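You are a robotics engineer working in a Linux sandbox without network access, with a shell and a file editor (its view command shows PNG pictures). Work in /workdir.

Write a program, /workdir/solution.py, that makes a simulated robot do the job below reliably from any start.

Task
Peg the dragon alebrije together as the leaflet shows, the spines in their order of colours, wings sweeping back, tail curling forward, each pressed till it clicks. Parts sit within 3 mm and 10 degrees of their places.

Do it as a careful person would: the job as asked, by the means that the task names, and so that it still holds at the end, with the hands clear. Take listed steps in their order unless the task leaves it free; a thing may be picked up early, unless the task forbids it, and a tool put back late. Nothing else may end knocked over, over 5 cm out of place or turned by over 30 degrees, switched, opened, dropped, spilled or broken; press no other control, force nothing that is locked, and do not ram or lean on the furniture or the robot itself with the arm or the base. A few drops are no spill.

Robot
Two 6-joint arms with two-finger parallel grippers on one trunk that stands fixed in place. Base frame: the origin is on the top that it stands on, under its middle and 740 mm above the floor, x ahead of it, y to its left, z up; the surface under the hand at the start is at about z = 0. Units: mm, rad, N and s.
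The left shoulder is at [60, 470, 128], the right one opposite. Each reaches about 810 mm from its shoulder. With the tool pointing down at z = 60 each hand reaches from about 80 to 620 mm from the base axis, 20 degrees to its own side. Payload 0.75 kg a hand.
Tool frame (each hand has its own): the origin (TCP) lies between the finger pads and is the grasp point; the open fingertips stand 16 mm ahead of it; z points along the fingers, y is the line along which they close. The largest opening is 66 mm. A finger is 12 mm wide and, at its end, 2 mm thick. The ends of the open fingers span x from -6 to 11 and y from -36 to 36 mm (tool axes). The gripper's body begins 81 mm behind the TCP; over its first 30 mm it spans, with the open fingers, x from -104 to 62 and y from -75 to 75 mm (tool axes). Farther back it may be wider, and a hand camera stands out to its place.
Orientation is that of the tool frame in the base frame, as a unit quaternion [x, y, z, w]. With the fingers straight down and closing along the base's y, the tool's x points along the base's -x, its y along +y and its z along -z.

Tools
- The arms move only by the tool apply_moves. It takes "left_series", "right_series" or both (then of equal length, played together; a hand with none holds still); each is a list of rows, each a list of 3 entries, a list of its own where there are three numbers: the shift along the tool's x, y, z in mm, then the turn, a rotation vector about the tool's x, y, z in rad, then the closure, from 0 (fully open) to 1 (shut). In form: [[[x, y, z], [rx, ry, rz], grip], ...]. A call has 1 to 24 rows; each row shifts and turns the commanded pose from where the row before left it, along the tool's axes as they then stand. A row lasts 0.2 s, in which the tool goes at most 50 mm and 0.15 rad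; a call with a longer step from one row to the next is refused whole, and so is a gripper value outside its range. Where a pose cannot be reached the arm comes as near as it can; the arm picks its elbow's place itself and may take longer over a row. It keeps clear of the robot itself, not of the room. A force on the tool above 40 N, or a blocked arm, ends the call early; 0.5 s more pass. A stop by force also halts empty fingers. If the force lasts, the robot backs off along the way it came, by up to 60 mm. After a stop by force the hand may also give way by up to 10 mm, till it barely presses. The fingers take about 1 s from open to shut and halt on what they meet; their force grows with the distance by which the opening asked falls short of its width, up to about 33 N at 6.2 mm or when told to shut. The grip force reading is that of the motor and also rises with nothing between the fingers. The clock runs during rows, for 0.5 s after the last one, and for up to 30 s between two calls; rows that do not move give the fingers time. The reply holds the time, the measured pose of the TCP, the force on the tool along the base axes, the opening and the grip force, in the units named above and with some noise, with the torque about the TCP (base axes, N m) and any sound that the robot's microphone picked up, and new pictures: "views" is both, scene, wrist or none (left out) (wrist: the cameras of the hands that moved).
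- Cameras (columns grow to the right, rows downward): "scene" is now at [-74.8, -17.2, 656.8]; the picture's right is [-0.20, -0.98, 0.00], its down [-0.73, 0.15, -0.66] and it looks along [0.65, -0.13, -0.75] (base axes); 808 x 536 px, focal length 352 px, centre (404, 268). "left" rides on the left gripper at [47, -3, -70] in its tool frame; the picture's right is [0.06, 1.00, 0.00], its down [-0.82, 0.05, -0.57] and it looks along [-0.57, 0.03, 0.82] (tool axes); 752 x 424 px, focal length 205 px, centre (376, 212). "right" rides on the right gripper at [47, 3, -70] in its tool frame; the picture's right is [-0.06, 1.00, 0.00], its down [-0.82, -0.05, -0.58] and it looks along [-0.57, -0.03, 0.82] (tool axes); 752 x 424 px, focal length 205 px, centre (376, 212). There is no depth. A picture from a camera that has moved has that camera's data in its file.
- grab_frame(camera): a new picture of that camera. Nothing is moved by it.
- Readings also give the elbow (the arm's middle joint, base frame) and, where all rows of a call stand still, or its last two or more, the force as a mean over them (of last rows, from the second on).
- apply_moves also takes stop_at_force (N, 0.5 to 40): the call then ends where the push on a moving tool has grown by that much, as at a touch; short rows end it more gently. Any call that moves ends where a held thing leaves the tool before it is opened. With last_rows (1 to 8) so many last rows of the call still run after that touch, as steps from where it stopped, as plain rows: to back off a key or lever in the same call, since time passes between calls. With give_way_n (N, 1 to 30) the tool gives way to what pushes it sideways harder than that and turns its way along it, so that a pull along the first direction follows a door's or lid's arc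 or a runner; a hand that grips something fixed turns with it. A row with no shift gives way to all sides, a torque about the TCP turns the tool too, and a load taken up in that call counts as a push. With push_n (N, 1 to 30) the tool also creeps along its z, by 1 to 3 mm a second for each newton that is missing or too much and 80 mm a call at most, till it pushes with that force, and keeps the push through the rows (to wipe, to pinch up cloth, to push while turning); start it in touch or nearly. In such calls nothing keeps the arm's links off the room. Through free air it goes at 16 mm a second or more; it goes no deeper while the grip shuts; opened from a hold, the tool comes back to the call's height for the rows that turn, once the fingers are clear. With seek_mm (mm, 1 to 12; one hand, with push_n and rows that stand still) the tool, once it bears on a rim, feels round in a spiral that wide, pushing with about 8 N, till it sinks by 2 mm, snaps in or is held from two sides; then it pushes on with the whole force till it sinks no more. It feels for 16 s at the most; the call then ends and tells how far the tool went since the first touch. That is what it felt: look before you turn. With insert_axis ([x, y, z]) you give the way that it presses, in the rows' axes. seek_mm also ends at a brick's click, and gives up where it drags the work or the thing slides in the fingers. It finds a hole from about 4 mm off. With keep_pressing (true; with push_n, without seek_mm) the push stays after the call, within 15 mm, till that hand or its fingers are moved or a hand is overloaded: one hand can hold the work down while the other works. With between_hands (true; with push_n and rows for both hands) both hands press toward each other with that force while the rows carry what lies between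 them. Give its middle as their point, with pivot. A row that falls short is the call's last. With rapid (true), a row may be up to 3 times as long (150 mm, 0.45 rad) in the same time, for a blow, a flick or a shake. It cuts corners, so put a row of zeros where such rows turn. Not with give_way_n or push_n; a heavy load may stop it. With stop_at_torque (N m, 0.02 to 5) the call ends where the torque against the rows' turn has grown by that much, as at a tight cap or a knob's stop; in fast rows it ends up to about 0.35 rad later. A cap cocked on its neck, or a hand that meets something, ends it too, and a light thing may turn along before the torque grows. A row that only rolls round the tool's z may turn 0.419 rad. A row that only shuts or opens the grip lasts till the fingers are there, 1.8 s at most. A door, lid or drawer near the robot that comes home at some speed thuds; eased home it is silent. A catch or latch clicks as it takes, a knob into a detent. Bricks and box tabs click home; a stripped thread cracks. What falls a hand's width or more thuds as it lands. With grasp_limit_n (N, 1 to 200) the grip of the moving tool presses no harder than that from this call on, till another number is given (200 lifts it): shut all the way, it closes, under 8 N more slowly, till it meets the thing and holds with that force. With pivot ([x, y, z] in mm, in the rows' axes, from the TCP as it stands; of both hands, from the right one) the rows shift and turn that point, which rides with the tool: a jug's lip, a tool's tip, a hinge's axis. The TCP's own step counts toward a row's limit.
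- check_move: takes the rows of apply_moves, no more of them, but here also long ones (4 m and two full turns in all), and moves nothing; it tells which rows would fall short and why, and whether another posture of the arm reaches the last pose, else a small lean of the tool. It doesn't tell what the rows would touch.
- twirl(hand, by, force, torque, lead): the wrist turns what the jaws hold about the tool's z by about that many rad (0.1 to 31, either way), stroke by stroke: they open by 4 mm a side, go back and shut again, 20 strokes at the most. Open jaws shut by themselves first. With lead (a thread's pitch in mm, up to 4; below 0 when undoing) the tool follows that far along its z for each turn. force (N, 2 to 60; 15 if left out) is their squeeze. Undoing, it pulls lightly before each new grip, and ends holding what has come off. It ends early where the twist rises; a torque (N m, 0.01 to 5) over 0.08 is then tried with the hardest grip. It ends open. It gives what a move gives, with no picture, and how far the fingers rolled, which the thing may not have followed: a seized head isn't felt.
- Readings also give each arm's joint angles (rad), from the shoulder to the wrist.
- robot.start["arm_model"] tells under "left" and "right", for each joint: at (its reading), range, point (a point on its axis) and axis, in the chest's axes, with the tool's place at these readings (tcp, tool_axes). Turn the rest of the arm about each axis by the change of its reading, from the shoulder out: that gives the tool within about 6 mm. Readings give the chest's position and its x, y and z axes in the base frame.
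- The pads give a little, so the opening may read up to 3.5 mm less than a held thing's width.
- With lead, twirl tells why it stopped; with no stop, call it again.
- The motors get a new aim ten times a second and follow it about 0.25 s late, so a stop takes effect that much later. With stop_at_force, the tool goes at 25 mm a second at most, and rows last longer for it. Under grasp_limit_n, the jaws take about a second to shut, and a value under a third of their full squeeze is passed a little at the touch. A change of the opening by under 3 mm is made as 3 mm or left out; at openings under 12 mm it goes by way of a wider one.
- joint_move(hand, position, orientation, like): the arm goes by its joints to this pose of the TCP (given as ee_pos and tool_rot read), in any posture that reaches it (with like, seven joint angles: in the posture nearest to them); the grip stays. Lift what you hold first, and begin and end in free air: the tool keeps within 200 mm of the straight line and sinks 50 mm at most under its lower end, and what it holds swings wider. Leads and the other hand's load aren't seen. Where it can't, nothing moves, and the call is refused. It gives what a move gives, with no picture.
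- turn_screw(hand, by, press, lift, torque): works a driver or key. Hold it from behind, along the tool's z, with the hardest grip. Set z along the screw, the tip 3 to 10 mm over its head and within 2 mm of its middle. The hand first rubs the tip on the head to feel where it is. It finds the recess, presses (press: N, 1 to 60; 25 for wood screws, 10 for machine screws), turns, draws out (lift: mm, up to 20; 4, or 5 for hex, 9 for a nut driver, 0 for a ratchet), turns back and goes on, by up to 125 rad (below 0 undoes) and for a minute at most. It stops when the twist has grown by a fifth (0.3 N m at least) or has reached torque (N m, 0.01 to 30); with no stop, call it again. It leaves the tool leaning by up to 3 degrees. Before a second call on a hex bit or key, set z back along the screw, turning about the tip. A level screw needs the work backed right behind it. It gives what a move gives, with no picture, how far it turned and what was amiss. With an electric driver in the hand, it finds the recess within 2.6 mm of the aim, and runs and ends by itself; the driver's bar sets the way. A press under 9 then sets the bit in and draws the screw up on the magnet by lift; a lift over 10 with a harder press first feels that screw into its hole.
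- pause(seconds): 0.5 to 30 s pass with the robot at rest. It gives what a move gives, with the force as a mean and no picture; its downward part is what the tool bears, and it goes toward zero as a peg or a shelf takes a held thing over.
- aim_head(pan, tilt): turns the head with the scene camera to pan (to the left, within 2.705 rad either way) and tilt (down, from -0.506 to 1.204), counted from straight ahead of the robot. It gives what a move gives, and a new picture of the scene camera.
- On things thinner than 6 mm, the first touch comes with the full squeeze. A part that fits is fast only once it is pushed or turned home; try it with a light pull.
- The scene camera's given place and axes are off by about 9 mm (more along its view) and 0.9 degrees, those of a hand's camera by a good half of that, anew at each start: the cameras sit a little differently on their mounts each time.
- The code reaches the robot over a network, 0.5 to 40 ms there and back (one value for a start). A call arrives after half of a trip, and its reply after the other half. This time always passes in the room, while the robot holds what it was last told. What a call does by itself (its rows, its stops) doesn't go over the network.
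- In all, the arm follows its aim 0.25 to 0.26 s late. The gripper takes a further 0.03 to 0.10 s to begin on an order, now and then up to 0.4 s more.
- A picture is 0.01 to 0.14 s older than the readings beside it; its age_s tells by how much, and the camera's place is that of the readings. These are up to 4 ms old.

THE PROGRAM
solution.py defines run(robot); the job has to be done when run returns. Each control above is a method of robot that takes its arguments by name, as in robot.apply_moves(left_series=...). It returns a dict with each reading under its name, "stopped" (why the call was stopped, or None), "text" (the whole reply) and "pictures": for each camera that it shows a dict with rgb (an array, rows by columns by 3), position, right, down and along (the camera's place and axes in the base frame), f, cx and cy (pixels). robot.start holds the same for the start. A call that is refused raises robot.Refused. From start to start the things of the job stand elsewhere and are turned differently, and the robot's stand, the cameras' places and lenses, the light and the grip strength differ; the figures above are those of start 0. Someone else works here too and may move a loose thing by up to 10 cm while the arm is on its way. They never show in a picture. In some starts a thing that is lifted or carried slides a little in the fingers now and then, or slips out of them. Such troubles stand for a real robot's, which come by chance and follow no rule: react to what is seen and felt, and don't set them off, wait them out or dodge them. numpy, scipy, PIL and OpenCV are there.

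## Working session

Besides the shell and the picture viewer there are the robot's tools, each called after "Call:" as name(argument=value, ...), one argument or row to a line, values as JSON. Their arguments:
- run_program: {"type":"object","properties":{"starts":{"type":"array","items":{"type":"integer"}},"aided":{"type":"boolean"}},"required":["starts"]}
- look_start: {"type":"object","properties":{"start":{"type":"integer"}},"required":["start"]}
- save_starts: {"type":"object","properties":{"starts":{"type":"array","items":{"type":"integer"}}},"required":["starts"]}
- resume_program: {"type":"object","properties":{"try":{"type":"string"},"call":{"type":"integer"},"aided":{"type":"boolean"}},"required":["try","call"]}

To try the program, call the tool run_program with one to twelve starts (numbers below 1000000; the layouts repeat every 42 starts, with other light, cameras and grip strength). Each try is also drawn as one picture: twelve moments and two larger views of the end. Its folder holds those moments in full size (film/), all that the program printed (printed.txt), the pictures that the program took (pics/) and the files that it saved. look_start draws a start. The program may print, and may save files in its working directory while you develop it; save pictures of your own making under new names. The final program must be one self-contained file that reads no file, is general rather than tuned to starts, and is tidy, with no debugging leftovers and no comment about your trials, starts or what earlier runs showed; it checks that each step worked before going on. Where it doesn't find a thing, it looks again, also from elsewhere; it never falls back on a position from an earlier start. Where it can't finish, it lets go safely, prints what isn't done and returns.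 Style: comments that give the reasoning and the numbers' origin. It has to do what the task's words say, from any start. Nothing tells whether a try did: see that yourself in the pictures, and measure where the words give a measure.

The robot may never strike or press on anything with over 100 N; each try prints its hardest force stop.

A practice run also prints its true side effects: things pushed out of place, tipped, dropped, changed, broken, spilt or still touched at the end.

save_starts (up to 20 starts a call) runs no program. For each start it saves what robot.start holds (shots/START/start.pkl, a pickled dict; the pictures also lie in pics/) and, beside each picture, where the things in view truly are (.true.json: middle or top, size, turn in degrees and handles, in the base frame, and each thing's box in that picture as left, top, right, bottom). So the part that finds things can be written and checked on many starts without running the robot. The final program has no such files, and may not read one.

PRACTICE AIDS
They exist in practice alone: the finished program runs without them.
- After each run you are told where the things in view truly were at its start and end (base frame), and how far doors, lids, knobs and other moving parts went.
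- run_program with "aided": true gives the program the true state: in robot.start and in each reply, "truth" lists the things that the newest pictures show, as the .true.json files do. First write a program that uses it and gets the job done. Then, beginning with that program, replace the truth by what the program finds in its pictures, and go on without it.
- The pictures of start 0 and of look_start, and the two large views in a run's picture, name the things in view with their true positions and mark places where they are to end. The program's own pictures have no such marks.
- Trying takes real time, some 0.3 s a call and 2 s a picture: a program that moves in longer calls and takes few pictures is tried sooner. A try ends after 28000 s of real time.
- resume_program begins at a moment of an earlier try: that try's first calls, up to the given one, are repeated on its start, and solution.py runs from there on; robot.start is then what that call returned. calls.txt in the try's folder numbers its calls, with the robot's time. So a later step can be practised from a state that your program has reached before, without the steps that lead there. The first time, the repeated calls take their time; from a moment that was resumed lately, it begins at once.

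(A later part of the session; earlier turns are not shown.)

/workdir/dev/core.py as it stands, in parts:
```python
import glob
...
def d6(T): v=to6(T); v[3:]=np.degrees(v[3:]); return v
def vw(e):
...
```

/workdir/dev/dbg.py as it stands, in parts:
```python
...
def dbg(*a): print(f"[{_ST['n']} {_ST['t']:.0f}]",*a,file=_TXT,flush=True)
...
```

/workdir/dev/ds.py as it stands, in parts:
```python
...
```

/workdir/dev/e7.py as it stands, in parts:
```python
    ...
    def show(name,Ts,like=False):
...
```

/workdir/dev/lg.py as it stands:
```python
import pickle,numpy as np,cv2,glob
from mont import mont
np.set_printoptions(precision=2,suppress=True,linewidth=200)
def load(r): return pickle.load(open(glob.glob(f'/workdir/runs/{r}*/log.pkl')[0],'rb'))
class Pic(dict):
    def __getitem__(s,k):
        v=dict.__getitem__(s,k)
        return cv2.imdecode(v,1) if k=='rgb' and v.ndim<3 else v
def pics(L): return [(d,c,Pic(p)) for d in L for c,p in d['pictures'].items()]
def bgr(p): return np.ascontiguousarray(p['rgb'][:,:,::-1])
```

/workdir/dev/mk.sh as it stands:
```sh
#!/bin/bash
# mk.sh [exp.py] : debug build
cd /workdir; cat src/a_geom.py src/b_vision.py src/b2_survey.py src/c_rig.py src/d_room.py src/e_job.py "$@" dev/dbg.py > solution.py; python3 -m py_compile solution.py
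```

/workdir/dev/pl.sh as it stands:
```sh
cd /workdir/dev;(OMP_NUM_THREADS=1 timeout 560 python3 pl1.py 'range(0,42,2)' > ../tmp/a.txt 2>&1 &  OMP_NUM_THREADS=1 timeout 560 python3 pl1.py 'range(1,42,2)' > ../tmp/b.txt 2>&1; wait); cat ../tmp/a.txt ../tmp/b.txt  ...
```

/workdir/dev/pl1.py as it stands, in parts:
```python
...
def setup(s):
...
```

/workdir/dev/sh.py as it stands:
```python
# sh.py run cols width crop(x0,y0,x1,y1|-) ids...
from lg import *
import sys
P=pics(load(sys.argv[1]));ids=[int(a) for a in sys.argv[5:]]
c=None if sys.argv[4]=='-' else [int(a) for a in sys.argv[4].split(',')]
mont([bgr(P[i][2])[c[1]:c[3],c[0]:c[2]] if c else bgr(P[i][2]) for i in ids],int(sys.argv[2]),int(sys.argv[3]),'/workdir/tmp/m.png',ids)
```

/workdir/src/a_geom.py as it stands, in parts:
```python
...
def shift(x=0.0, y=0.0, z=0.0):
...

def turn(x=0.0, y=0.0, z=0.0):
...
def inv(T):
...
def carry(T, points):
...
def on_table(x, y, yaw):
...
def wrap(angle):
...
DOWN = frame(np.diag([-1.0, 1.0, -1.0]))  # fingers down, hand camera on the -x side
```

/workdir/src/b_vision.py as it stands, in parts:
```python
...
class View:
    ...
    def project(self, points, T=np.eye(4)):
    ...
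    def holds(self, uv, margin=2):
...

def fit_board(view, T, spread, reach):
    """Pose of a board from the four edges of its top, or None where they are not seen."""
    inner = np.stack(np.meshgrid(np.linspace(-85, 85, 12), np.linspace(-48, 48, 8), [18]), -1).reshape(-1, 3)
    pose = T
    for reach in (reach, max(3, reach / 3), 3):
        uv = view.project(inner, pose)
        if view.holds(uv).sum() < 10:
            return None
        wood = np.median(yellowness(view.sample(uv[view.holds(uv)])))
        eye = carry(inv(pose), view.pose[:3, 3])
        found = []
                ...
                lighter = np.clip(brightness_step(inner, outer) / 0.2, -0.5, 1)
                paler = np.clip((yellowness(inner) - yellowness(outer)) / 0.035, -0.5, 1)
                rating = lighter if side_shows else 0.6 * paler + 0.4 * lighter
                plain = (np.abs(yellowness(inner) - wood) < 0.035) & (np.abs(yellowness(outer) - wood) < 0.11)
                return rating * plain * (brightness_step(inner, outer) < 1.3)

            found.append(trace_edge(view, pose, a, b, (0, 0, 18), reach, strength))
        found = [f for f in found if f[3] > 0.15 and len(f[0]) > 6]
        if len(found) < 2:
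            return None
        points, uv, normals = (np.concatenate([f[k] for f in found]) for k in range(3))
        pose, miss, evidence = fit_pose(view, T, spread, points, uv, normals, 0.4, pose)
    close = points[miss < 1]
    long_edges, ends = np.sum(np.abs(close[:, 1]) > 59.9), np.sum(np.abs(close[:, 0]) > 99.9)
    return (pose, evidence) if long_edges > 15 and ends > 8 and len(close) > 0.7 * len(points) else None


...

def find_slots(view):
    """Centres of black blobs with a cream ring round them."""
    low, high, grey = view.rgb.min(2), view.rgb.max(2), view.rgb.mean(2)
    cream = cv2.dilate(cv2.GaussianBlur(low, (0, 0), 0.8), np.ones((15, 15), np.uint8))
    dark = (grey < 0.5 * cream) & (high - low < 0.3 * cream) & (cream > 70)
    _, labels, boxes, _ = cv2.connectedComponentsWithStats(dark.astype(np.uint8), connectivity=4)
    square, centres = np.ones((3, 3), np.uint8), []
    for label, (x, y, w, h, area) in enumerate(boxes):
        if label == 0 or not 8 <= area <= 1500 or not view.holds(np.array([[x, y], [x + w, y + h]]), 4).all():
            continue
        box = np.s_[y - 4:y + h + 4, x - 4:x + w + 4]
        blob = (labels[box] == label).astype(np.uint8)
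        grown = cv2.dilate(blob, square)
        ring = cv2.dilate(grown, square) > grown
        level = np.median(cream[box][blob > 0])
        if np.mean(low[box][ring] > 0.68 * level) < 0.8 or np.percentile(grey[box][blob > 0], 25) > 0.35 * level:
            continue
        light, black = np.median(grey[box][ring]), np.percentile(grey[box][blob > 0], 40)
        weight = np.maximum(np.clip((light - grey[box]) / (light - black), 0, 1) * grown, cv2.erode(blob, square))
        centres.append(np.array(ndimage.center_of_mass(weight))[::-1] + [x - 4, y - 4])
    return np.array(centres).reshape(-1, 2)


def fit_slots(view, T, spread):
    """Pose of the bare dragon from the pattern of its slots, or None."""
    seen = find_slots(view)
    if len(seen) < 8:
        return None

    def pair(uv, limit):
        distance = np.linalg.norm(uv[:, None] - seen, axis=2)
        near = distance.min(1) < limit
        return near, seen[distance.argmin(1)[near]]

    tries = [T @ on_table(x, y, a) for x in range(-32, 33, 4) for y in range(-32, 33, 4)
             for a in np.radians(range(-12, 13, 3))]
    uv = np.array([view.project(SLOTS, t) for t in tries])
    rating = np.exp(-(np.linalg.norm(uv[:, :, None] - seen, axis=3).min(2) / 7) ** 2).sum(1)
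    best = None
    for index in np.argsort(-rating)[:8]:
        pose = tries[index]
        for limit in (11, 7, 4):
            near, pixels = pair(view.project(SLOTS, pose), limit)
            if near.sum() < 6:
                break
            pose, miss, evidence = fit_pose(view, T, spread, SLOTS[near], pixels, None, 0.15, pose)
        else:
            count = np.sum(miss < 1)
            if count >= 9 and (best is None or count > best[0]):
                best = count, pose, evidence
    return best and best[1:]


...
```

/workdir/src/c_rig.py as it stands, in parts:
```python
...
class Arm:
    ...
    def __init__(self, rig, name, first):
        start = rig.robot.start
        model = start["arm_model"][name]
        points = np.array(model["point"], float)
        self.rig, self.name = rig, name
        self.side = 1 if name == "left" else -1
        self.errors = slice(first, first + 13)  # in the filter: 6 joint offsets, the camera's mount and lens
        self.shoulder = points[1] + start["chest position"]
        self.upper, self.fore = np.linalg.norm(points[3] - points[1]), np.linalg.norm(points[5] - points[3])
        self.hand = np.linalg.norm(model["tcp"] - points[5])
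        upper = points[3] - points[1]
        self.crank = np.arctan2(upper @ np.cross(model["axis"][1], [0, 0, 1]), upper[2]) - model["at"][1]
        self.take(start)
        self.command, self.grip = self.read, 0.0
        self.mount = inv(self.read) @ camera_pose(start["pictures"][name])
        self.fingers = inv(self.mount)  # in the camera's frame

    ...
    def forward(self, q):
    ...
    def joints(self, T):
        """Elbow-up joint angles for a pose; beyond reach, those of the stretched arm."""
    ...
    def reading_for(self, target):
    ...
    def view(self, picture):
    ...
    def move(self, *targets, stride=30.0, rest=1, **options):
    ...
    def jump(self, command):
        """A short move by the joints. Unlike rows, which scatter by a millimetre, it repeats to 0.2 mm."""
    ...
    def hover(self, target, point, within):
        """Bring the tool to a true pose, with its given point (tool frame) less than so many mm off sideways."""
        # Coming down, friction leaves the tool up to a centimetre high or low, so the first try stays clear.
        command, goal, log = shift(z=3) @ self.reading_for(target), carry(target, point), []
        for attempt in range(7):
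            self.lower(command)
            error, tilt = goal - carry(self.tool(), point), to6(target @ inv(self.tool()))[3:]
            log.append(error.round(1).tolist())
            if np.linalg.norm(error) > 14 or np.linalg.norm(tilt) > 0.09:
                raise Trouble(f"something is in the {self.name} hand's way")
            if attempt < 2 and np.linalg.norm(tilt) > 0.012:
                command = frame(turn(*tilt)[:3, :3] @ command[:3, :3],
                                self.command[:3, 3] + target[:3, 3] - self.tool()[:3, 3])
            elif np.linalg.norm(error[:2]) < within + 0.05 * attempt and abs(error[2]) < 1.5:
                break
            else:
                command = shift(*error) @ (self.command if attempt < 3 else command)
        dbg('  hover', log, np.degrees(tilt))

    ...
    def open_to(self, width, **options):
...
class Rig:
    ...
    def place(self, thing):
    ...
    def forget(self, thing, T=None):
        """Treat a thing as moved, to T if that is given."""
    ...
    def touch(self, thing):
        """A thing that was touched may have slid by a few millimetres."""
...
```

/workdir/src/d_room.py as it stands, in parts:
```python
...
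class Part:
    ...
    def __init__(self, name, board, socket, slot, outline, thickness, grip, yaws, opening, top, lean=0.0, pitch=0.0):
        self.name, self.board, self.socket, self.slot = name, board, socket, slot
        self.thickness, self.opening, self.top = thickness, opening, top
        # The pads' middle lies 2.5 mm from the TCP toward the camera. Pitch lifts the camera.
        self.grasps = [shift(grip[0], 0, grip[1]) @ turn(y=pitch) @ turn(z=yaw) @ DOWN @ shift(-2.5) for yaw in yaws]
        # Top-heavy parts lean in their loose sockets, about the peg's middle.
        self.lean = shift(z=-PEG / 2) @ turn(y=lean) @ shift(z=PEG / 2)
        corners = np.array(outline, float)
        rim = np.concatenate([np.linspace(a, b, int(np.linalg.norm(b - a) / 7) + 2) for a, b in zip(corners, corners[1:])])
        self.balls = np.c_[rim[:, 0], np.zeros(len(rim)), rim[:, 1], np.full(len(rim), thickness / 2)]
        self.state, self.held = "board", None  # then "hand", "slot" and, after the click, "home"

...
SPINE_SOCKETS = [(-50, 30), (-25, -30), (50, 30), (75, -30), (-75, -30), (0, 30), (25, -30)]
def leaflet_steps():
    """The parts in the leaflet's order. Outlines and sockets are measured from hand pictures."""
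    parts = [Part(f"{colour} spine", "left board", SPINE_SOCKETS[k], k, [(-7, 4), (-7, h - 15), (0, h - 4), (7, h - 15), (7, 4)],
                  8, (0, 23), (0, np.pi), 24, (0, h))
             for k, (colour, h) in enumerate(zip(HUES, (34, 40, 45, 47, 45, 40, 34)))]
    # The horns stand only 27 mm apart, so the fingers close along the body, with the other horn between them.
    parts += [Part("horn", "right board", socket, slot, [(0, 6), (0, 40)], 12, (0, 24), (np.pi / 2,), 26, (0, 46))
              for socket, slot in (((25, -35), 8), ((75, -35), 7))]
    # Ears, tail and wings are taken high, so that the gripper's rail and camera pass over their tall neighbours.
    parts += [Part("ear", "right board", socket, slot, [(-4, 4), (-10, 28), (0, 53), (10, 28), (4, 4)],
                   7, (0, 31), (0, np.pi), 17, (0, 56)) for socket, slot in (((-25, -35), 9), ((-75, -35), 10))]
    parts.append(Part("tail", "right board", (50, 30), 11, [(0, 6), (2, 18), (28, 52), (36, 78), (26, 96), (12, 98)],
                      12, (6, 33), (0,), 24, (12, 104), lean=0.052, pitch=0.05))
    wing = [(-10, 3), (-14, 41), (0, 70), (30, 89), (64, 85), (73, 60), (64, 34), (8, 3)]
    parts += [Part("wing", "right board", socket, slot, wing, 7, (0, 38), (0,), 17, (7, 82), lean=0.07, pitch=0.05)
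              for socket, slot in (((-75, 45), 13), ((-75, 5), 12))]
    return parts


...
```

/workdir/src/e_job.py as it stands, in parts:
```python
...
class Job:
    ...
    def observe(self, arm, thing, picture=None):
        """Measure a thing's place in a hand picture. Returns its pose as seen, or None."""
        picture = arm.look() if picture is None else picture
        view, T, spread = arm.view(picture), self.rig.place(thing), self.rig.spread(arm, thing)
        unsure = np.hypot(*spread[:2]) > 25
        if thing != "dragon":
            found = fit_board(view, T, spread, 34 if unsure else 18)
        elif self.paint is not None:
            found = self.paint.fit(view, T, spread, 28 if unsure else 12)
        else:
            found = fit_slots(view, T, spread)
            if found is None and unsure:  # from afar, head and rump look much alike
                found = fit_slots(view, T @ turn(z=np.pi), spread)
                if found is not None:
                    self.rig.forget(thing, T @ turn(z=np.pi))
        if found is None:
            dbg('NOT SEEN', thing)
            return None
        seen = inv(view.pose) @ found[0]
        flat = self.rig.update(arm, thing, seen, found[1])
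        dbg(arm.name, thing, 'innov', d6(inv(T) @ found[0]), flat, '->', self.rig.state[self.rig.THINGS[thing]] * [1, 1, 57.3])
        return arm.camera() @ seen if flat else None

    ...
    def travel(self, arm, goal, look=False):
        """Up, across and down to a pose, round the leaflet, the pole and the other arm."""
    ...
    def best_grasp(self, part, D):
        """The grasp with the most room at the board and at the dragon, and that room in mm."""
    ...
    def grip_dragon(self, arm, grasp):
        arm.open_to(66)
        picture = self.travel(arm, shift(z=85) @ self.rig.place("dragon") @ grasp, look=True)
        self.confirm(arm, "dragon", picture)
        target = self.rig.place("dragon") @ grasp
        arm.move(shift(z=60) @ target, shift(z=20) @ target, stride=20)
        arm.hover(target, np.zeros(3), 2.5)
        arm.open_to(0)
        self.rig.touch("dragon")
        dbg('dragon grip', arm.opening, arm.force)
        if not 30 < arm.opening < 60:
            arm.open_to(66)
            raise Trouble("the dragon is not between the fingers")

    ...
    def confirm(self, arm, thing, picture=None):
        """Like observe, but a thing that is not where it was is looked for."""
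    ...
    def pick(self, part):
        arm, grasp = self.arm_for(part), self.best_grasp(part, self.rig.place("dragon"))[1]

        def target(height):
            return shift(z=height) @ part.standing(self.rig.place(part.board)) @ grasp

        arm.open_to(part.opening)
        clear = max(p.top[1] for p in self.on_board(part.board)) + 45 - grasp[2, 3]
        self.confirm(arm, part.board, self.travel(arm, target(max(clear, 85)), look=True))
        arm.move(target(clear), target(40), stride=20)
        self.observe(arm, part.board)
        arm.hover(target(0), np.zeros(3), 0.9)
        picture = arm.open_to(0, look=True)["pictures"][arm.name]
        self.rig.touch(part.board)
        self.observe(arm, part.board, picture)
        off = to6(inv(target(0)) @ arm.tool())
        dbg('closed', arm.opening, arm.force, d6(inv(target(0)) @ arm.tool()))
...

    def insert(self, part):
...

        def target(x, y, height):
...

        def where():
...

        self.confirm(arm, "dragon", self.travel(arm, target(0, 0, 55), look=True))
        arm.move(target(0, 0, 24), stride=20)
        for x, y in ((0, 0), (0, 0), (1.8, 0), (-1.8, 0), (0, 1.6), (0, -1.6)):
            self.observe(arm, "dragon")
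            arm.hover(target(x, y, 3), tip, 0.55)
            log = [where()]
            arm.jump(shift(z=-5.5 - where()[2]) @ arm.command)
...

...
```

```bash
cd /workdir; grep -v "PIC" runs/031*/dbg.txt | cut -c1-170 | sed 's/  */ /g' | awk 'NR<=24 || /PECK|=====|press|closed|REPLY|NOT|False/' | head -n 84 | head -c 9000
```

```text
[3 7] rough dragon 0.64 [216. 44.] 146.58594322456952
[3 7] rough left board 0.98 [232. 352.] -118.12055812587104
[3 7] rough right board 0.85 [ 276. -316.] -104.36957104273127
[3 7] travel left [244.91 15.19 196.53] room 79 0
[4 14] left dragon innov [-31.63 3.05 -5.13 0.73 1.08 -1.89] True -> [235.82 32.8 144.66]
[4 14] travel left [209.89 38.61 192.99] room 117 0
[5 16] left dragon innov [ 0.83 -0.7 -0.13 0.12 -0.06 0.16] True -> [238.07 34.12 143.59]
[5 16] travel left [282.39 39.44 186.4 ] room 107 0
[6 20] left dragon innov [-1.58 0.25 -2.13 -0.25 -0.08 -0.33] True -> [236.45 30.29 143.06]
[7 21] travel left [244.57 365.99 144.23] room 119 0
[8 25] left left board innov [10.13 14.4 0.81 0.01 -0.08 -1.46] True -> [ 238.85 337.35 -119.57]
[9 27] travel left [227.16 343.2 144.91] room 159 0
[10 31] left left board innov [-1.71 -0.07 -0.01 0.42 0.03 0.06] True -> [ 237.4 337.82 -119.47]
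[11 33] travel left [277.38 395.04 126.58] room 157 0
[12 38] left left board innov [ 0.4 0.85 0.61 0.04 -0.2 -0.04] True -> [ 238.08 337.95 -119.53]
[12 38] fingers [ 3.45 1.67 1.16 -0.25 0.16 -0.09] cal [-0.13 -0.23 0.19 0.18 1.29 1.68]
[12 38] travel left [297.81 469.9 298.03] room 158 0
[13 44] travel right [263.02 3.45 196.66] room 54 0
[14 49] right dragon innov [-0.48 -2.21 -4.39 0.31 0.44 3.67] True -> [238.97 34.23 143.65]
[14 49] travel right [200.96 37.93 191.2 ] room 86 0
[15 52] right dragon innov [ 0.12 -0.39 -0.42 0.03 -0.07 -0.06] True -> [239.98 34.74 143.74]
[15 52] travel right [239.4 -7.81 185.39] room 110 0
[16 55] right dragon innov [-0.31 1.56 -0.08 0.05 0.04 0.08] True -> [239.44 34.32 143.72]
[17 56] travel right [ 285.9 -294.18 173.68] room 111 0
[24 82] ===== red spine board
[33 95] closed 6.8 [-0.45 -0.71 4.32] [ 0.06 0.15 0.65 0.25 -0.1 -0.18]
[47 112] PECK red spine (0, 0) [ 0.05 -0.26 1.96] [-0.15 -0.7 -3.65] [ 2.9 -8.2 2.8] [ 0.12 -0.85 -6.05] [ 2.5 -6.4 3.8]
[48 114] press 8 2.8 [ 2.14 -5.68 10.09] 6.8
[49 116] press 13 3.0 [ 1.4 -4.15 15.84] 6.8
[50 117] REPLY None ['heard: snap']
[50 117] press 18 4.3 [ 0.38 -1.05 19.25] 6.8
[55 123] ===== orange spine board
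[66 138] closed 6.8 [ 0.86 -0.68 6.88] [2.14 0.03 0.02 0.19 0.01 0.39]
[87 160] PECK orange spine (0, 0) [-0.54 0.28 4.85] [-0.7 0.22 -0.27] [ 2.9 -8.3 8.5]
[96 168] PECK orange spine (0, 0) [-0.55 0.11 2.6 ] [-0.59 0.05 -0.31] [ 0.7 -1.2 14.9]
[108 178] PECK orange spine (1.8, 0) [1.9 0.36 4.29] [ 2.1 -0.48 -3.22] [ 3.6 -9.5 4. ] [ 1.99 -0.29 -6.02] [ 2.7 -8.1 2.8]
[109 179] press 8 6.5 [ 2.23 -6.27 7.83] 6.8
[110 181] press 13 6.7 [ 0.99 -2.28 15.76] 6.8
[111 183] press 18 7.4 [-0.23 0.06 19.23] 6.8
[112 185] REPLY None ['heard: snap']
[112 185] press 24 12.9 [-0.75 1.94 22.58] 7.0
[117 190] ===== yellow spine board
[126 202] closed 6.8 [ 0.38 -1.27 6.71] [-1.36 -0.49 0.35 0.38 0.1 0.16]
[140 220] PECK yellow spine (0, 0) [-0.39 0.3 2.95] [-0.13 0.09 -2.66] [ 2.1 -6.6 2.8] [-0.43 0.21 -3.96] [ 2.2 -5.4 2.8]
[150 228] PECK yellow spine (0, 0) [ 0.37 -0.08 2.98] [-0.05 -0.58 -4.23] [ 0.7 -3.5 4.3] [ 0.09 -0.71 -7.43] [-0.2 -2.4 5.3]
[151 230] press 8 5.4 [ 0.41 -2.15 11.12] 6.8
[152 231] press 13 5.5 [-0.29 -0.32 16.07] 6.8
[153 233] press 18 5.8 [-0.75 0.87 20.24] 6.8
[154 235] REPLY None ['heard: snap']
[154 235] press 24 11.2 [-0.41 1.03 22.48] 6.8
[159 240] ===== green spine board
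[168 253] closed 6.8 [ 0.23 -0.55 3.95] [-0.01 -0.07 0.78 0.22 0.16 0.63]
[182 270] PECK green spine (0, 0) [-0.03 0.24 3.18] [-0.1 -0.16 -6.41] [ 0. -1.5 4.4] [-0.24 -0.14 -9.41] [ 0.6 -1.8 5. ]
[183 272] press 8 3.1 [-0.27 -0.56 11.39] 6.8
[184 273] press 13 3.2 [-0.56 0.49 16.06] 6.8
[185 275] press 18 3.3 [-0.84 1.79 20.47] 6.8
[186 277] REPLY None ['heard: snap']
[186 277] press 24 8.3 [-1.2 3.23 22.63] 6.8
[191 282] ===== blue spine board
[200 294] closed 6.8 [-0.72 -0.44 5.36] [-2.77 -0.44 1.6 0.32 0.1 -0.08]
[203 298] NOT SEEN left board
[211 309] PECK blue spine (0, 0) [-0.4 -0.04 3.36] [-0.96 -0.21 -1.43] [-0.3 -0.6 15. ]
[220 317] PECK blue spine (0, 0) [0.04 0.15 4.38] [-0.77 -0.13 -1.62] [ 0.5 -3.1 15.2]
[231 325] PECK blue spine (1.8, 0) [ 1.75 -0.24 3.68] [ 1.18 0.3 -1.72] [ 1.2 -2.2 15. ]
[244 336] PECK blue spine (-1.8, 0) [-2.16 -0.12 3.41] [-2.58 -0.7 -1.89] [ 1.5 -2.3 15. ]
[253 343] PECK blue spine (0, 1.6) [0.24 1.39 2.61] [ 0.25 1.15 -1.99] [ 0.6 -1.7 15.7]
[262 350] PECK blue spine (0, -1.6) [ 0.41 -1.74 2.22] [-0.75 -1.38 -2.28] [ 0.1 -3. 4. ]
[268 362] ===== blue spine hand
[281 380] PECK blue spine (0, 0) [-0.34 0.05 3.65] [-0.46 0.07 -2.16] [ 0.4 -3.7 15. ]
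[290 388] PECK blue spine (0, 0) [-0.14 -0.21 3.86] [-0.31 -0.32 -2.14] [-0.6 -0.4 14.4]
[303 398] PECK blue spine (1.8, 0) [2.18 0.55 2.45] [ 1.75 0.26 -2.14] [-0.1 -0.8 13.4]
[314 407] PECK blue spine (-1.8, 0) [-1.72 0.14 2.57] [-1.23 -0.34 -2.43] [ 0.1 -2. 13.5]
[329 419] PECK blue spine (0, 1.6) [0.58 1.47 1.88] [-0.24 1.67 -2.12] [ 0.4 -4.1 13.7]
[340 428] PECK blue spine (0, -1.6) [-0.3 -1.56 3.37] [-0.91 -1.6 -2.22] [ 1. -4.2 4.2]
[346 439] ===== blue spine hand
[355 454] PECK blue spine (0, 0) [ 0.06 -0.12 3.17] [-1.91 0.1 -0.61] [-0.2 -3.3 16.4]
[368 465] PECK blue spine (0, 0) [-0.08 -0.03 4.29] [-1.3 0.21 -0.3 ] [ 1.3 -2.5 10.9]
[379 474] PECK blue spine (1.8, 0) [1.53 0.35 2.78] [ 0.57 0.39 -0.72] [-0.2 -2.2 16.3]
[388 481] PECK blue spine (-1.8, 0) [-2.13 0.12 2.7 ] [-2.76 -0.21 -1.31] [ 1.8 -4. 14.6]
[397 488] PECK blue spine (0, 1.6) [-0.24 1.13 4.1 ] [-1.53 1.01 -1.79] [ 1.5 -4.2 15.1]
[408 497] PECK blue spine (0, -1.6) [ 0.1 -2.05 2.59] [-1.16 -1.35 -1.31] [ 1. -2.5 4.9]
[414 509] ===== blue spine hand
[423 524] PECK blue spine (0, 0) [-0.42 -0.15 2.79] [-2.75 -0.15 -0.09] [ 1.4 -4.9 15.5]
[436 534] PECK blue spine (0, 0) [0.08 0.36 3.4 ] [-1.28 0.19 -1.28] [ 0.2 -2.2 12.8]
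```

```bash
cd /workdir; grep -v "travel" runs/031*/dbg.txt | cut -c1-150 | sed 's/  */ /g' | awk '/===== orange/{f=1} /PECK orange/{f=0} /===== blue spine board/{f=1} /PECK blue/{f=0} f' | head -c 3000
```

```text
[55 123] ===== orange spine board
[55 123] room orange spine 65
[57 130] PIC 19 left
[57 130] left left board innov [ 0.24 -0.04 -0.29 0.06 -0.02 -0.08] True -> [ 239.48 339.29 -118.56]
[59 132] PIC 20 left
[59 132] left left board innov [-0.05 0.01 -0.02 0.1 -0.03 -0.1 ] True -> [ 239.45 339.33 -118.59]
[65 137] hover [[0.3, 0.4, -3.2], [1.0, 0.6, 0.2], [-0.7, -0.5, -0.8]] [-0.03 -0.1 0.08]
[66 138] PIC 21 left
[66 138] left left board innov [ 1.83 0.36 -0.71 0.04 0.36 0.38] True -> [ 239.05 338.06 -118.28]
[66 138] closed 6.8 [ 0.86 -0.68 6.88] [2.14 0.03 0.02 0.19 0.01 0.39]
[69 141] PIC 22 left
[69 141] left left board innov [-1.41 1.13 -0.15 0.01 0.04 -0.79] True -> [ 240.64 338.62 -119.05]
[70 146] PIC 23 left
[70 146] left dragon innov [-0.1 -0.88 -0.47 -0.07 0.06 -0.01] True -> [238.74 34.98 143.96]
[72 148] PIC 24 left
[72 148] left dragon innov [-0.08 -0.17 -0.41 -0.07 0.04 -0.02] True -> [238.65 35.05 143.95]
[86 160] hover [[2.2, -1.2, 5.5], [0.2, 0.5, 3.0], [0.0, -0.8, 2.6], [-0.2, 0.3, -1.8], [-0.4, 0.7, -1.5], [0.5, -0.7, 1.8], [-0.3, 0.5, -1.9]] [-0.
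[191 282] ===== blue spine board
[191 282] room blue spine 79
[193 288] PIC 40 left
[193 288] left left board innov [ 0.74 -0.14 0.02 -0.01 -0.03 0.01] True -> [ 241.78 338.31 -118.48]
[195 290] PIC 41 left
[195 290] left left board innov [ 0.16 -0.2 0.46 0.08 -0.06 0.03] True -> [ 241.65 338.35 -118.44]
[199 293] hover [[-0.0, 1.3, -3.8], [0.2, -0.1, 0.2]] [-0.25 0. 0.01]
[200 294] PIC 42 left
[200 294] left left board innov [-2.05 -0.51 1.25 -0.1 -0.45 -0.14] True -> [ 242.7 340.87 -118.54]
[200 294] closed 6.8 [-0.72 -0.44 5.36] [-2.77 -0.44 1.6 0.32 0.1 -0.08]
[203 298] PIC 43 left
[203 298] NOT SEEN left board
[204 303] PIC 44 left
[204 303] left dragon innov [-1.23 -0.17 -0.29 -0.01 0.08 -0.1 ] True -> [236.39 38.66 142.97]
[206 305] PIC 45 left
[206 305] left dragon innov [-0.24 0.2 -0.44 -0.02 0.12 0.02] True -> [236.28 38.56 142.98]
[210 308] hover [[1.9, -0.7, -1.3], [-0.3, 0.2, -0.4]] [-0.2 -0.01 -0.08]
```

```bash
cd /workdir/dev; python3 sh.py 031 3 560 200,0,552,300 21 22 24 42 43 45
```

```text
(no output)
```

View /workdir/tmp/m.png

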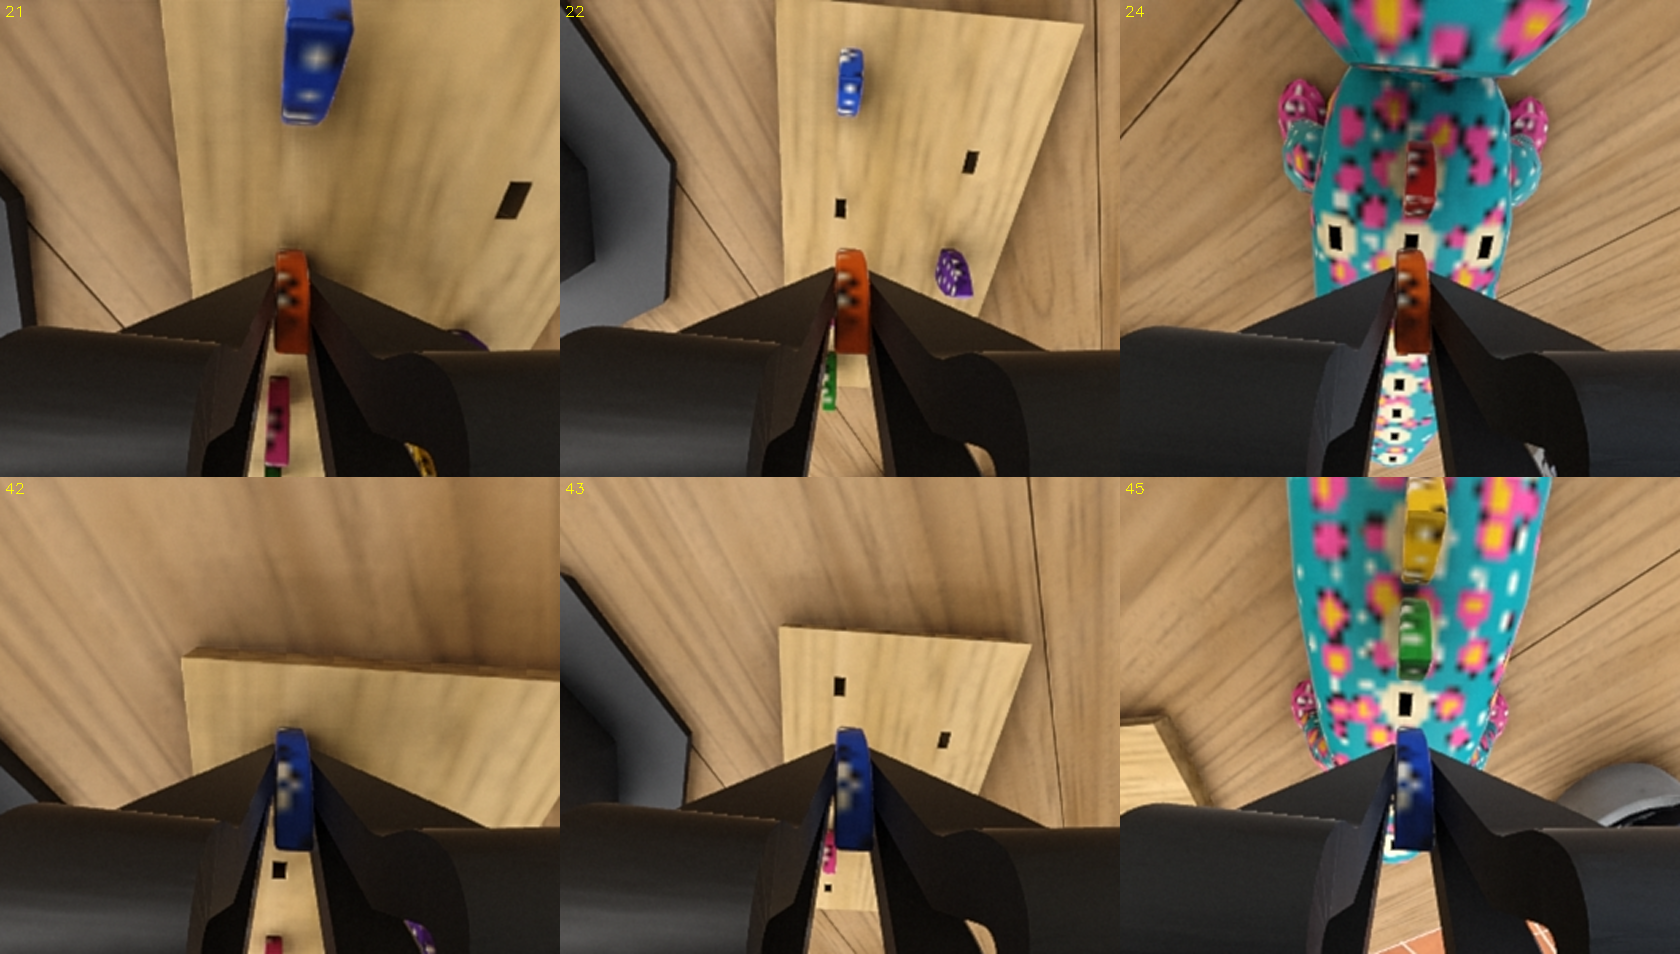

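```bash
cd /workdir; python3 - <<'E'
s=open('src/b_vision.py').read()
s=s.replace('''def fit_board(view, T, spread, reach):
    """Pose of a board from the four edges of its top, or None where they are not seen."""
''','''def find_holes(view, surround):
    """Centres of small black blobs in a plain ring; surround is a map that is light on that ring."""
    grey, colourful = view.rgb.mean(2), np.ptp(view.rgb, axis=2)
    light = cv2.dilate(cv2.GaussianBlur(surround, (0, 0), 0.8), np.ones((15, 15), np.uint8))
    dark = (grey < 0.5 * light) & (colourful < 0.3 * light) & (light > 70)
    _, labels, boxes, _ = cv2.connectedComponentsWithStats(dark.astype(np.uint8), connectivity=4)
    square, centres = np.ones((3, 3), np.uint8), []
    for label, (x, y, w, h, area) in enumerate(boxes):
        if label == 0 or not 8 <= area <= 1500 or not view.holds(np.array([[x, y], [x + w, y + h]]), 4).all():
            continue
        box = np.s_[y - 4:y + h + 4, x - 4:x + w + 4]
        blob = (labels[box] == label).astype(np.uint8)
        grown = cv2.dilate(blob, square)
        ring = cv2.dilate(grown, square) > grown
        level = np.median(light[box][blob > 0])
        if np.mean(surround[box][ring] > 0.68 * level) < 0.8 or np.percentile(grey[box][blob > 0], 25) > 0.35 * level:
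            continue
        rim, black = np.median(grey[box][ring]), np.percentile(grey[box][blob > 0], 40)
        weight = np.maximum(np.clip((rim - grey[box]) / (rim - black), 0, 1) * grown, cv2.erode(blob, square))
        centres.append(np.array(ndimage.center_of_mass(weight))[::-1] + [x - 4, y - 4])
    return np.array(centres).reshape(-1, 2)


def fit_board(view, T, spread, reach, sockets):
    """Pose of a board from the four edges of its top and its empty sockets, or None where too little is seen."""
    holes = find_holes(view, view.rgb.mean(2))
''')
s=s.replace('''        if len(found) < 2:
            return None
''','''        for socket in sockets:  # each counts as much as a short edge, in both directions
            distance = np.linalg.norm(holes - view.project(np.array([*socket, 18.0]), pose), axis=1)
            if np.any(distance < reach):
                found.append((np.tile([*socket, 18.0], (16, 1)), np.tile(holes[distance.argmin()], (16, 1)),
                              np.tile(np.eye(2), (8, 1))))
        if len(found) < 2:
            return None
''')
s=s.replace('''    return (pose, evidence) if long_edges > 15 and ends > 8 and len(close) > 0.7 * len(points) else None''','''    on_sockets = len(close) - long_edges - ends
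    return (pose, evidence) if long_edges > 15 and ends + on_sockets > 8 and len(close) > 0.7 * len(points) else None''')
a=s.index('def find_slots(view)');b=s.index('def fit_slots(')
s=s[:a]+s[b:]
s=s.replace("seen = find_slots(view)","seen = find_holes(view, view.rgb.min(2))  # the slots have cream rings")
open('src/b_vision.py','w').write(s)

s=open('src/e_job.py').read()
s=s.replace('''            found = fit_board(view, T, spread, 34 if unsure else 18)''','''            empty = [p.socket for p in self.parts if p.board == thing and p.state != "board"]
            found = fit_board(view, T, spread, 34 if unsure else 14, empty)''')
s=s.replace('''        picture = arm.open_to(0, look=True)["pictures"][arm.name]
        self.rig.touch(part.board)
        self.observe(arm, part.board, picture)
''','''        arm.open_to(0)
''')
a=s.index("            log = [where()]");b=s.index("            self.rig.touch(\"dragon\")\n            if where()")
s=s[:a]+'''            log, step, free = [where()], -5 - where()[2], min(arm.force[2], 5)
            # The rim stops the tip about 1 mm below the slot's nominal height; friction alone may hold the arm up too.
            for _ in range(5):
                arm.jump(shift(z=step) @ arm.command)
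                log += [where(), arm.force[2]]
                step = -2.5
                if where()[2] < -5 or (arm.force[2] > free + 5 and where()[2] > -3.5):
                    break
            dbg('PECK', part.name, (x, y), round(free), *log)
'''+s[b:]
open('src/e_job.py','w').write(s)

s=open('src/c_rig.py').read()
a=s.index("        # Coming down, friction leaves");b=s.index("        for attempt in range(7)")
s=s[:a]+'''        # Friction leaves the tool up to a centimetre high or low, much as it did at the last hover near here.
        read, goal, log = self.reading_for(target), carry(target, point), []
        q = self.joints(read)
        lag = next((lag for place, lag in self.lags[::-1] if np.linalg.norm(place - goal) < 130), None)
        command = shift(z=4) @ read if lag is None else self.forward(q + lag) @ inv(self.forward(q)) @ read
'''+s[b:]
s=s.replace("and abs(error[2]) < 1.5:","and -2.2 < error[2] < 1.5:")
s=s.replace('''        dbg('  hover',''','''        self.lags.append((goal, wrap(self.joints(self.command) - self.joints(self.read))))
        dbg('  hover',''')
s=s.replace("self.command, self.grip = self.read, 0.0","self.command, self.grip, self.lags = self.read, 0.0, []")
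open('src/c_rig.py','w').write(s)
E
cd dev; cat > tb.py <<'E'
from core import *
import sys
L=load('031');P=pics(L)
SO=SPINE_SOCKETS
for i,k in((19,1),(20,1),(21,1),(22,2),(40,4),(41,4),(42,4),(43,5)):
    e=P[i];v=vw(e);T=on_table(*e[0]['state'][29:32])
    r=fit_board(v,T,[8,8,.7,.004,.004,.05],14,SO[:k]);print(i,r and d6(inv(T)@r[0]))
import pl1
j=pl1.setup(40);j.rig.forget('dragon',on_table(157,41,np.radians(124)))
for p in j.parts[:11]: p.state='home'
print(j.leaflet[:2,3],j.rig.place('right board')[:2,3])
for D in(on_table(157,41,2.16),on_table(230,-60,2.5),on_table(200,-100,2),on_table(160,-110,.7)): print([round(j.best_grasp(p,D)[0]) for p in j.parts[11:]])
E
python3 tb.py
```

```text
19 [ 0.23 -0.04 -0.31  0.06 -0.03 -0.08]
20 [-0.11  0.   -0.01  0.11 -0.06 -0.1 ]
21 [-0.33  0.11 -0.22 -0.11  0.01  0.17]
22 [-1.44  1.12 -0.17  0.04 -0.   -0.81]
40 [ 0.74 -0.17  0.    0.01 -0.04  0.  ]
41 [ 0.17 -0.22  0.46  0.07 -0.08  0.01]
42 [-2.29 -0.47  2.36  0.03 -0.12 -0.34]
43 [ 3.08  0.35  1.08  0.16 -0.26  0.03]
[474. 120.] [ 220.29 -261.92]
[-31, 47, -7]
[31, 13, -7]
[24, -21, -33]
[73, 68, -7]
```

```bash
cd /workdir; python3 - <<'E'
s=open('src/d_room.py').read()
s=s.replace("@ turn(y=pitch) @ turn(z=yaw) @ DOWN","@ turn(z=yaw) @ turn(y=pitch) @ DOWN")
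s=s.replace("12, (6, 33), (0,), 24","12, (6, 33), (0, np.pi), 24").replace("7, (0, 38), (0,), 17","7, (0, 38), (0, np.pi), 17")
open('src/d_room.py','w').write(s)
s=open('src/e_job.py').read()
s=s.replace('''        self.confirm(arm, "dragon", self.travel(arm, target(0, 0, 55), look=True))
        arm.move(target(0, 0, 24), stride=20)
''','''        # Where the camera would look past an end of the dragon, the first look is taken from nearer its middle.
        eye = carry(inv(self.rig.place("dragon")) @ target(0, 0, 0), [47, 0, -70])[0]
        self.confirm(arm, "dragon", self.travel(arm, target(np.clip(eye, -140, 130) - eye, 0, 64), look=True))
        arm.move(target(0, 0, 55), target(0, 0, 24), stride=20)
''')
open('src/e_job.py','w').write(s)
E
cat > dev/show.sh <<'E'
#!/bin/bash
# show.sh RUNGLOB PATTERN [maxchars]
for f in /workdir/runs/$1*/dbg.txt; do echo "## $(basename $(dirname $f))"; grep -E "$2" $f | sed 's/  */ /g;s/\[ /[/g;s/ \]/]/g' | cut -c1-${4:-170}; done | head -c ${3:-5000}
E
chmod +x dev/show.sh; dev/mk.sh; cd dev; python3 pl1.py '[40,21,25,38]'
```

```text
40 (232,41,147) | r72 | lR13(142,-79,57) r25 | r28 1s
21 (228,88,-131) | r34 | rR10(228,-62,-176) r28 | r30 1s
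25 (282,15,154) | r43 | lR4(267,-45,154) r23 | r43 1s
38 (314,95,-161) | r41 | lR11(254,-70,154) r25 | r36 1s
```

Call:
run_program(
  starts=[4],
  aided=true,
)

```text
start 4: the program ran to its end; ended at 961 s after 738 calls; force stops 0; side effects: dragon wing0 is still touched; picture: runs/032_start4/film.png
truly, at the start (base frame, mm): dragon body middle [240.0, 33.0, 62.0], turned 144.0 degrees; red spine middle [294.0, 367.0, 28.0], turned -119.0 degrees; orange spine middle [229.0, 374.0, 31.0], turned -119.0 degrees; yellow spine middle [245.0, 279.0, 34.0], turned -119.0 degrees; green spine middle [181.0, 286.0, 35.0], turned -119.0 degrees; blue spine middle [253.0, 418.0, 34.0], turned -119.0 degrees; purple spine middle [269.0, 323.0, 31.0], turned -119.0 degrees; pink spine middle [205.0, 330.0, 28.0], turned -119.0 degrees; white horn middle [246.0, -330.0, 34.0], turned -105.0 degrees; yellow ear middle [272.0, -233.0, 39.0], turned -105.0 degrees; orange wing middle [302.0, -275.0, 56.0], turned -105.0 degrees; white horn middle [233.0, -378.0, 34.0], turned -105.0 degrees; yellow ear middle [259.0, -282.0, 39.0], turned -105.0 degrees; orange wing middle [341.0, -285.0, 56.0], turned -105.0 degrees; green tail middle [298.0, -388.0, 63.0], turned -105.0 degrees; leaflet middle [543.0, 118.0, 133.0], turned -96.0 degrees
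truly, at the end (base frame, mm): dragon body middle [266.0, -64.0, 62.0], turned 159.0 degrees; red spine middle [301.0, -78.0, 96.0], turned 159.0 degrees; orange spine middle [278.0, -69.0, 101.0], turned 159.0 degrees; yellow spine middle [255.0, -60.0, 104.0], turned 159.0 degrees; green spine middle [232.0, -51.0, 105.0], turned 159.0 degrees; blue spine middle [209.0, -42.0, 103.0], turned 159.0 degrees; purple spine middle [186.0, -34.0, 99.0], turned 159.0 degrees; pink spine middle [164.0, -25.0, 94.0], turned 159.0 degrees; white horn middle [374.0, -120.0, 137.0], turned 158.0 degrees; yellow ear middle [338.0, -114.0, 145.0], turned 159.0 degrees; orange wing middle [320.0, -474.0, 292.0], turned 0.0 degrees; white horn middle [384.0, -95.0, 137.0], turned 145.0 degrees; yellow ear middle [353.0, -76.0, 145.0], turned 159.0 degrees; orange wing middle [240.0, -85.0, 125.0], turned 159.0 degrees; green tail middle [121.0, -8.0, 124.0], turned 159.0 degrees; spine drying board middle [246.0, 336.0, 9.0], turned -118.0 degrees
wing: the wing did not find its slot
wing: the wing did not find its slot
wing: the wing did not find its slot
wing: the wing did not find its slot
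not done: ['wing']
```

```bash
cd /workdir; dev/show.sh 032 "PECK .* spine" 1500 110;  grep -E "=====|PECK|closed|NOT|False|SLIDE|slid|hold|grip|press|TROUBLE" runs/032*/dbg.txt | awk '/===== horn/{f=1} f' | sed 's/  */ /g;s/\[ /[/g;s/ \]/]/g' | cut -c1-140 | head -n 72
```

```text
## 032_start4
[46 111] PECK red spine (0, 0) 2 [-0.08 -0.03 3.22] [-0.38 -0.08 0.7] 8.4
[58 120] PECK red spine (0, 0) 2 [-0.05 -0.27 3.63] [-0.22 -0.39 -2.87] 3.8 [-0.27 -0.46 -5.58] 3.8
[86 160] PECK orange spine (0, 0) 3 [-0.27 0.5 4.36] [-0.7 0.09 -1.54] 2.7 [-0.4 -0.31 -3.64] 2.8 [-0.42 -0.23
[116 200] PECK yellow spine (0, 0) 2 [0.35 0.08 4.57] [-0.09 0.06 -1.93] 3.4 [0.07 -0.32 -4.03] 2.8 [-0.16 -0.
[146 241] PECK green spine (0, 0) 4 [0.31 0.4 4.7] [-0.3 0.06 -4.1] 4.0 [-0.18 0.3 -6.9] 4.4
[175 281] PECK blue spine (0, 0) 5 [-0.16 -0.26 3.18] [-0.7 -0.37 -5.82] 3.6
[199 314] PECK purple spine (0, 0) 4 [-0.28 0.32 2.1] [-0.32 0.19 -5.1] 4.7
[229 352] PECK pink spine (0, 0) 5 [-0.63 0.37 3.73] [-0.43 0.14 -5.48] 4.7
[237 362] ===== horn board
[237 362] SLIDE left 138.0 7 [251.89 -67.27] 159.05264067411844
[244 377] dragon grip 46.6 [-0.45 -1.74 5.58]
[245 382] slid [3.62 3.79 6.61 -0.99 0.51 -0.48] [-1.83 14.24 -0.18] 41.8
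[255 396] dragon grip 44.2 [-0.44 -2.64 6.65]
[256 397] hold [-0.87 -0.56 12.58] [2.29 -0.23 2.46 0.05 0.09 -0.12]
[265 408] closed 11.0 [0.17 -0.89 4.1] [-0.11 -0.49 1.78 0.26 0.25 -0.03]
[280 426] PECK horn (0, 0) 3 [0.09 -0.09 3.2] [0.12 -0.57 0.33] 8.8
[290 435] PECK horn (0, 0) 2 [0.01 -0.51 2.92] [-0.13 -0.6 -3.67] 2.3 [-0.27 -0.69 -6.16] 2.6
[291 437] press 8 6.6 [4.4 4.77 8.35] 11.0
[296 441] ===== horn board
[303 452] closed 11.0 [2.44 0.4 3.15] [0.18 0.26 0.9 0.13 0.03 -0.05]
[315 468] PECK horn (0, 0) 3 [-0.51 0.29 1.96] [-0.41 0.63 -4.84] 2.8 [-0.38 0.53 -7.34] 2.7
[316 470] press 8 4.1 [8.72 9.99 6.42] 11.0
[317 472] press 13 4.6 [5.11 5.7 13.1] 11.0
[318 473] press 18 9.9 [3.36 3.61 16.5] 11.0
[330 486] press 8 6.0 [10.73 12.7 6.89] 0.0
[331 488] press 14 6.2 [7.48 8.3 14.03] 0.0
[332 490] press 20 7.2 [4.93 5.45 20.97] 0.0
[336 493] ===== ear board
[343 503] closed 5.9 [-0.16 -0.68 4.94] [-0.32 0.14 0.31 -0.04 0.16 -0.43]
[357 524] PECK ear (0, 0) 2 [-0.06 -0.11 1.77] [-0.75 0.21 -5.62] 2.9
[358 526] press 8 4.3 [7.47 10.18 6.92] 5.9
[359 528] press 13 4.5 [4.21 5.36 14.02] 5.9
[360 529] press 18 4.7 [1.53 1.66 18.96] 5.9
[361 531] press 24 8.9 [-0.79 -1.94 23.14] 6.2
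[366 536] ===== ear board
[374 552] closed 5.9 [1.07 0.99 6.18] [-0.07 0.03 1.88 0.04 -0.09 0.06]
[387 572] PECK ear (0, 0) 2 [-0.04 0.03 3.83] [-0.32 -0.44 -3.86] 2.0 [-0.6 -0.3 -5.56] 2.4
[388 574] press 8 6.3 [5.12 5.78 7.53] 5.9
[389 576] press 13 7.3 [2.25 1.88 14.37] 5.9
[394 580] ===== tail board
[408 604] closed 11.2 [-0.18 -1. 6.16] [0.48 0.42 1.01 -0.12 0.18 -0.19]
[411 607] NOT SEEN right board
[414 615] NOT SEEN dragon
[420 620] PECK tail (0, 0) 4 [0.19 -0.42 3.23] [0. 0.04 -4.37] 3.6 [0.08 0.38 -7.07] 3.3
[421 622] press 8 5.5 [0.32 -0.11 9.3] 11.2
[422 623] press 13 5.8 [0.58 -0.77 15.74] 11.2
[423 625] press 18 6.8 [0.77 0.45 19.8] 11.2
[428 630] ===== wing board
[441 645] closed 5.9 [0.17 -0.33 4.55] [-0.49 -1.02 1.3 0.03 -0.06 0.11]
[444 648] NOT SEEN right board
[463 673] PECK wing (0, 0) 2 [0.59 -0.11 3.64] [0.33 -0.4 -2.24] 2.3 [-0.24 -0.36 -4.32] 4.8 [-0.16 -0.33 -5.72] 2.3
[464 674] press 8 6.7 [0.25 0.28 10.09] 5.9
[465 676] press 13 6.7 [-0.11 -0.2 15.86] 5.9
[466 678] press 18 7.7 [-1.12 -1.79 19.2] 5.9
[471 683] ===== wing board
[479 698] closed 5.9 [2.4 1.33 7.02] [0.1 -0.16 0.24 0.07 0.08 0.11]
[482 701] NOT SEEN right board
[493 720] PECK wing (0, 0) 2 [-0.02 -0.5 3.87] [-0.06 -1.1 -0.41] 10.0
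[500 726] PECK wing (0, 0) 3 [-0.18 0.03 3.96] [-0.39 -0.35 -0.33] 11.7
[515 738] PECK wing (1.8, 0) 3 [1.87 0.41 3.85] [2.43 -0.61 -0.74] 13.8
[524 745] PECK wing (-1.8, 0) 3 [-2. -0.52 4.16] [-1.9 -1.19 -0.42] 14.8
[535 754] PECK wing (0, 1.6) 3 [-0.03 1.47 4.34] [0.26 0.01 -0.35] 13.1
[542 760] PECK wing (0, -1.6) 4 [-0.23 -1.99 3.85] [0.09 -3.25 -1.45] 13.8
[545 762] TROUBLE the wing did not find its slot
[548 770] ===== wing hand
[557 784] PECK wing (0, 0) 3 [0.3 0.46 1.96] [0.41 -0.46 -0.84] 11.6
[564 790] PECK wing (0, 0) 3 [0.54 0.11 2.75] [0.75 -0.31 -0.94] 11.3
[571 795] PECK wing (1.8, 0) 3 [1.48 -0.31 2.74] [2.01 0.12 -0.96] 10.8
[580 803] PECK wing (-1.8, 0) 4 [-1.83 -0.36 2.93] [-1.7 -0.49 -0.96] 14.2
[589 810] PECK wing (0, 1.6) 4 [-0.33 1.65 3.61] [0.2 0.93 -0.37] 13.7
[596 816] PECK wing (0, -1.6) 4 [0.28 -1.15 4.62] [0.52 -2.11 -1.67] 14.0
[599 819] TROUBLE the wing did not find its slot
[602 826] ===== wing hand
[609 839] PECK wing (0, 0) 4 [0.45 -0.08 2.84] [0.19 -0.89 -1.35] 14.1
[618 846] PECK wing (0, 0) 3 [0.17 0.12 2.13] [0.12 -0.41 -1.26] 11.1
[629 855] PECK wing (1.8, 0) 2 [1.44 -0.45 4.92] [1.62 -1.1 -1.77] 8.4
[636 861] PECK wing (-1.8, 0) 3 [-1.46 0.27 3.02] [-0.91 -0.13 -1.17] 11.4
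[651 873] PECK wing (0, 1.6) 2 [-0.02 1.73 1.71] [0.44 0.97 -0.48] 11.3
[660 881] PECK wing (0, -1.6) 4 [-0.08 -1.97 2.93] [0.42 -1.95 -1.85] 10.1
[663 883] TROUBLE the wing did not find its slot
```

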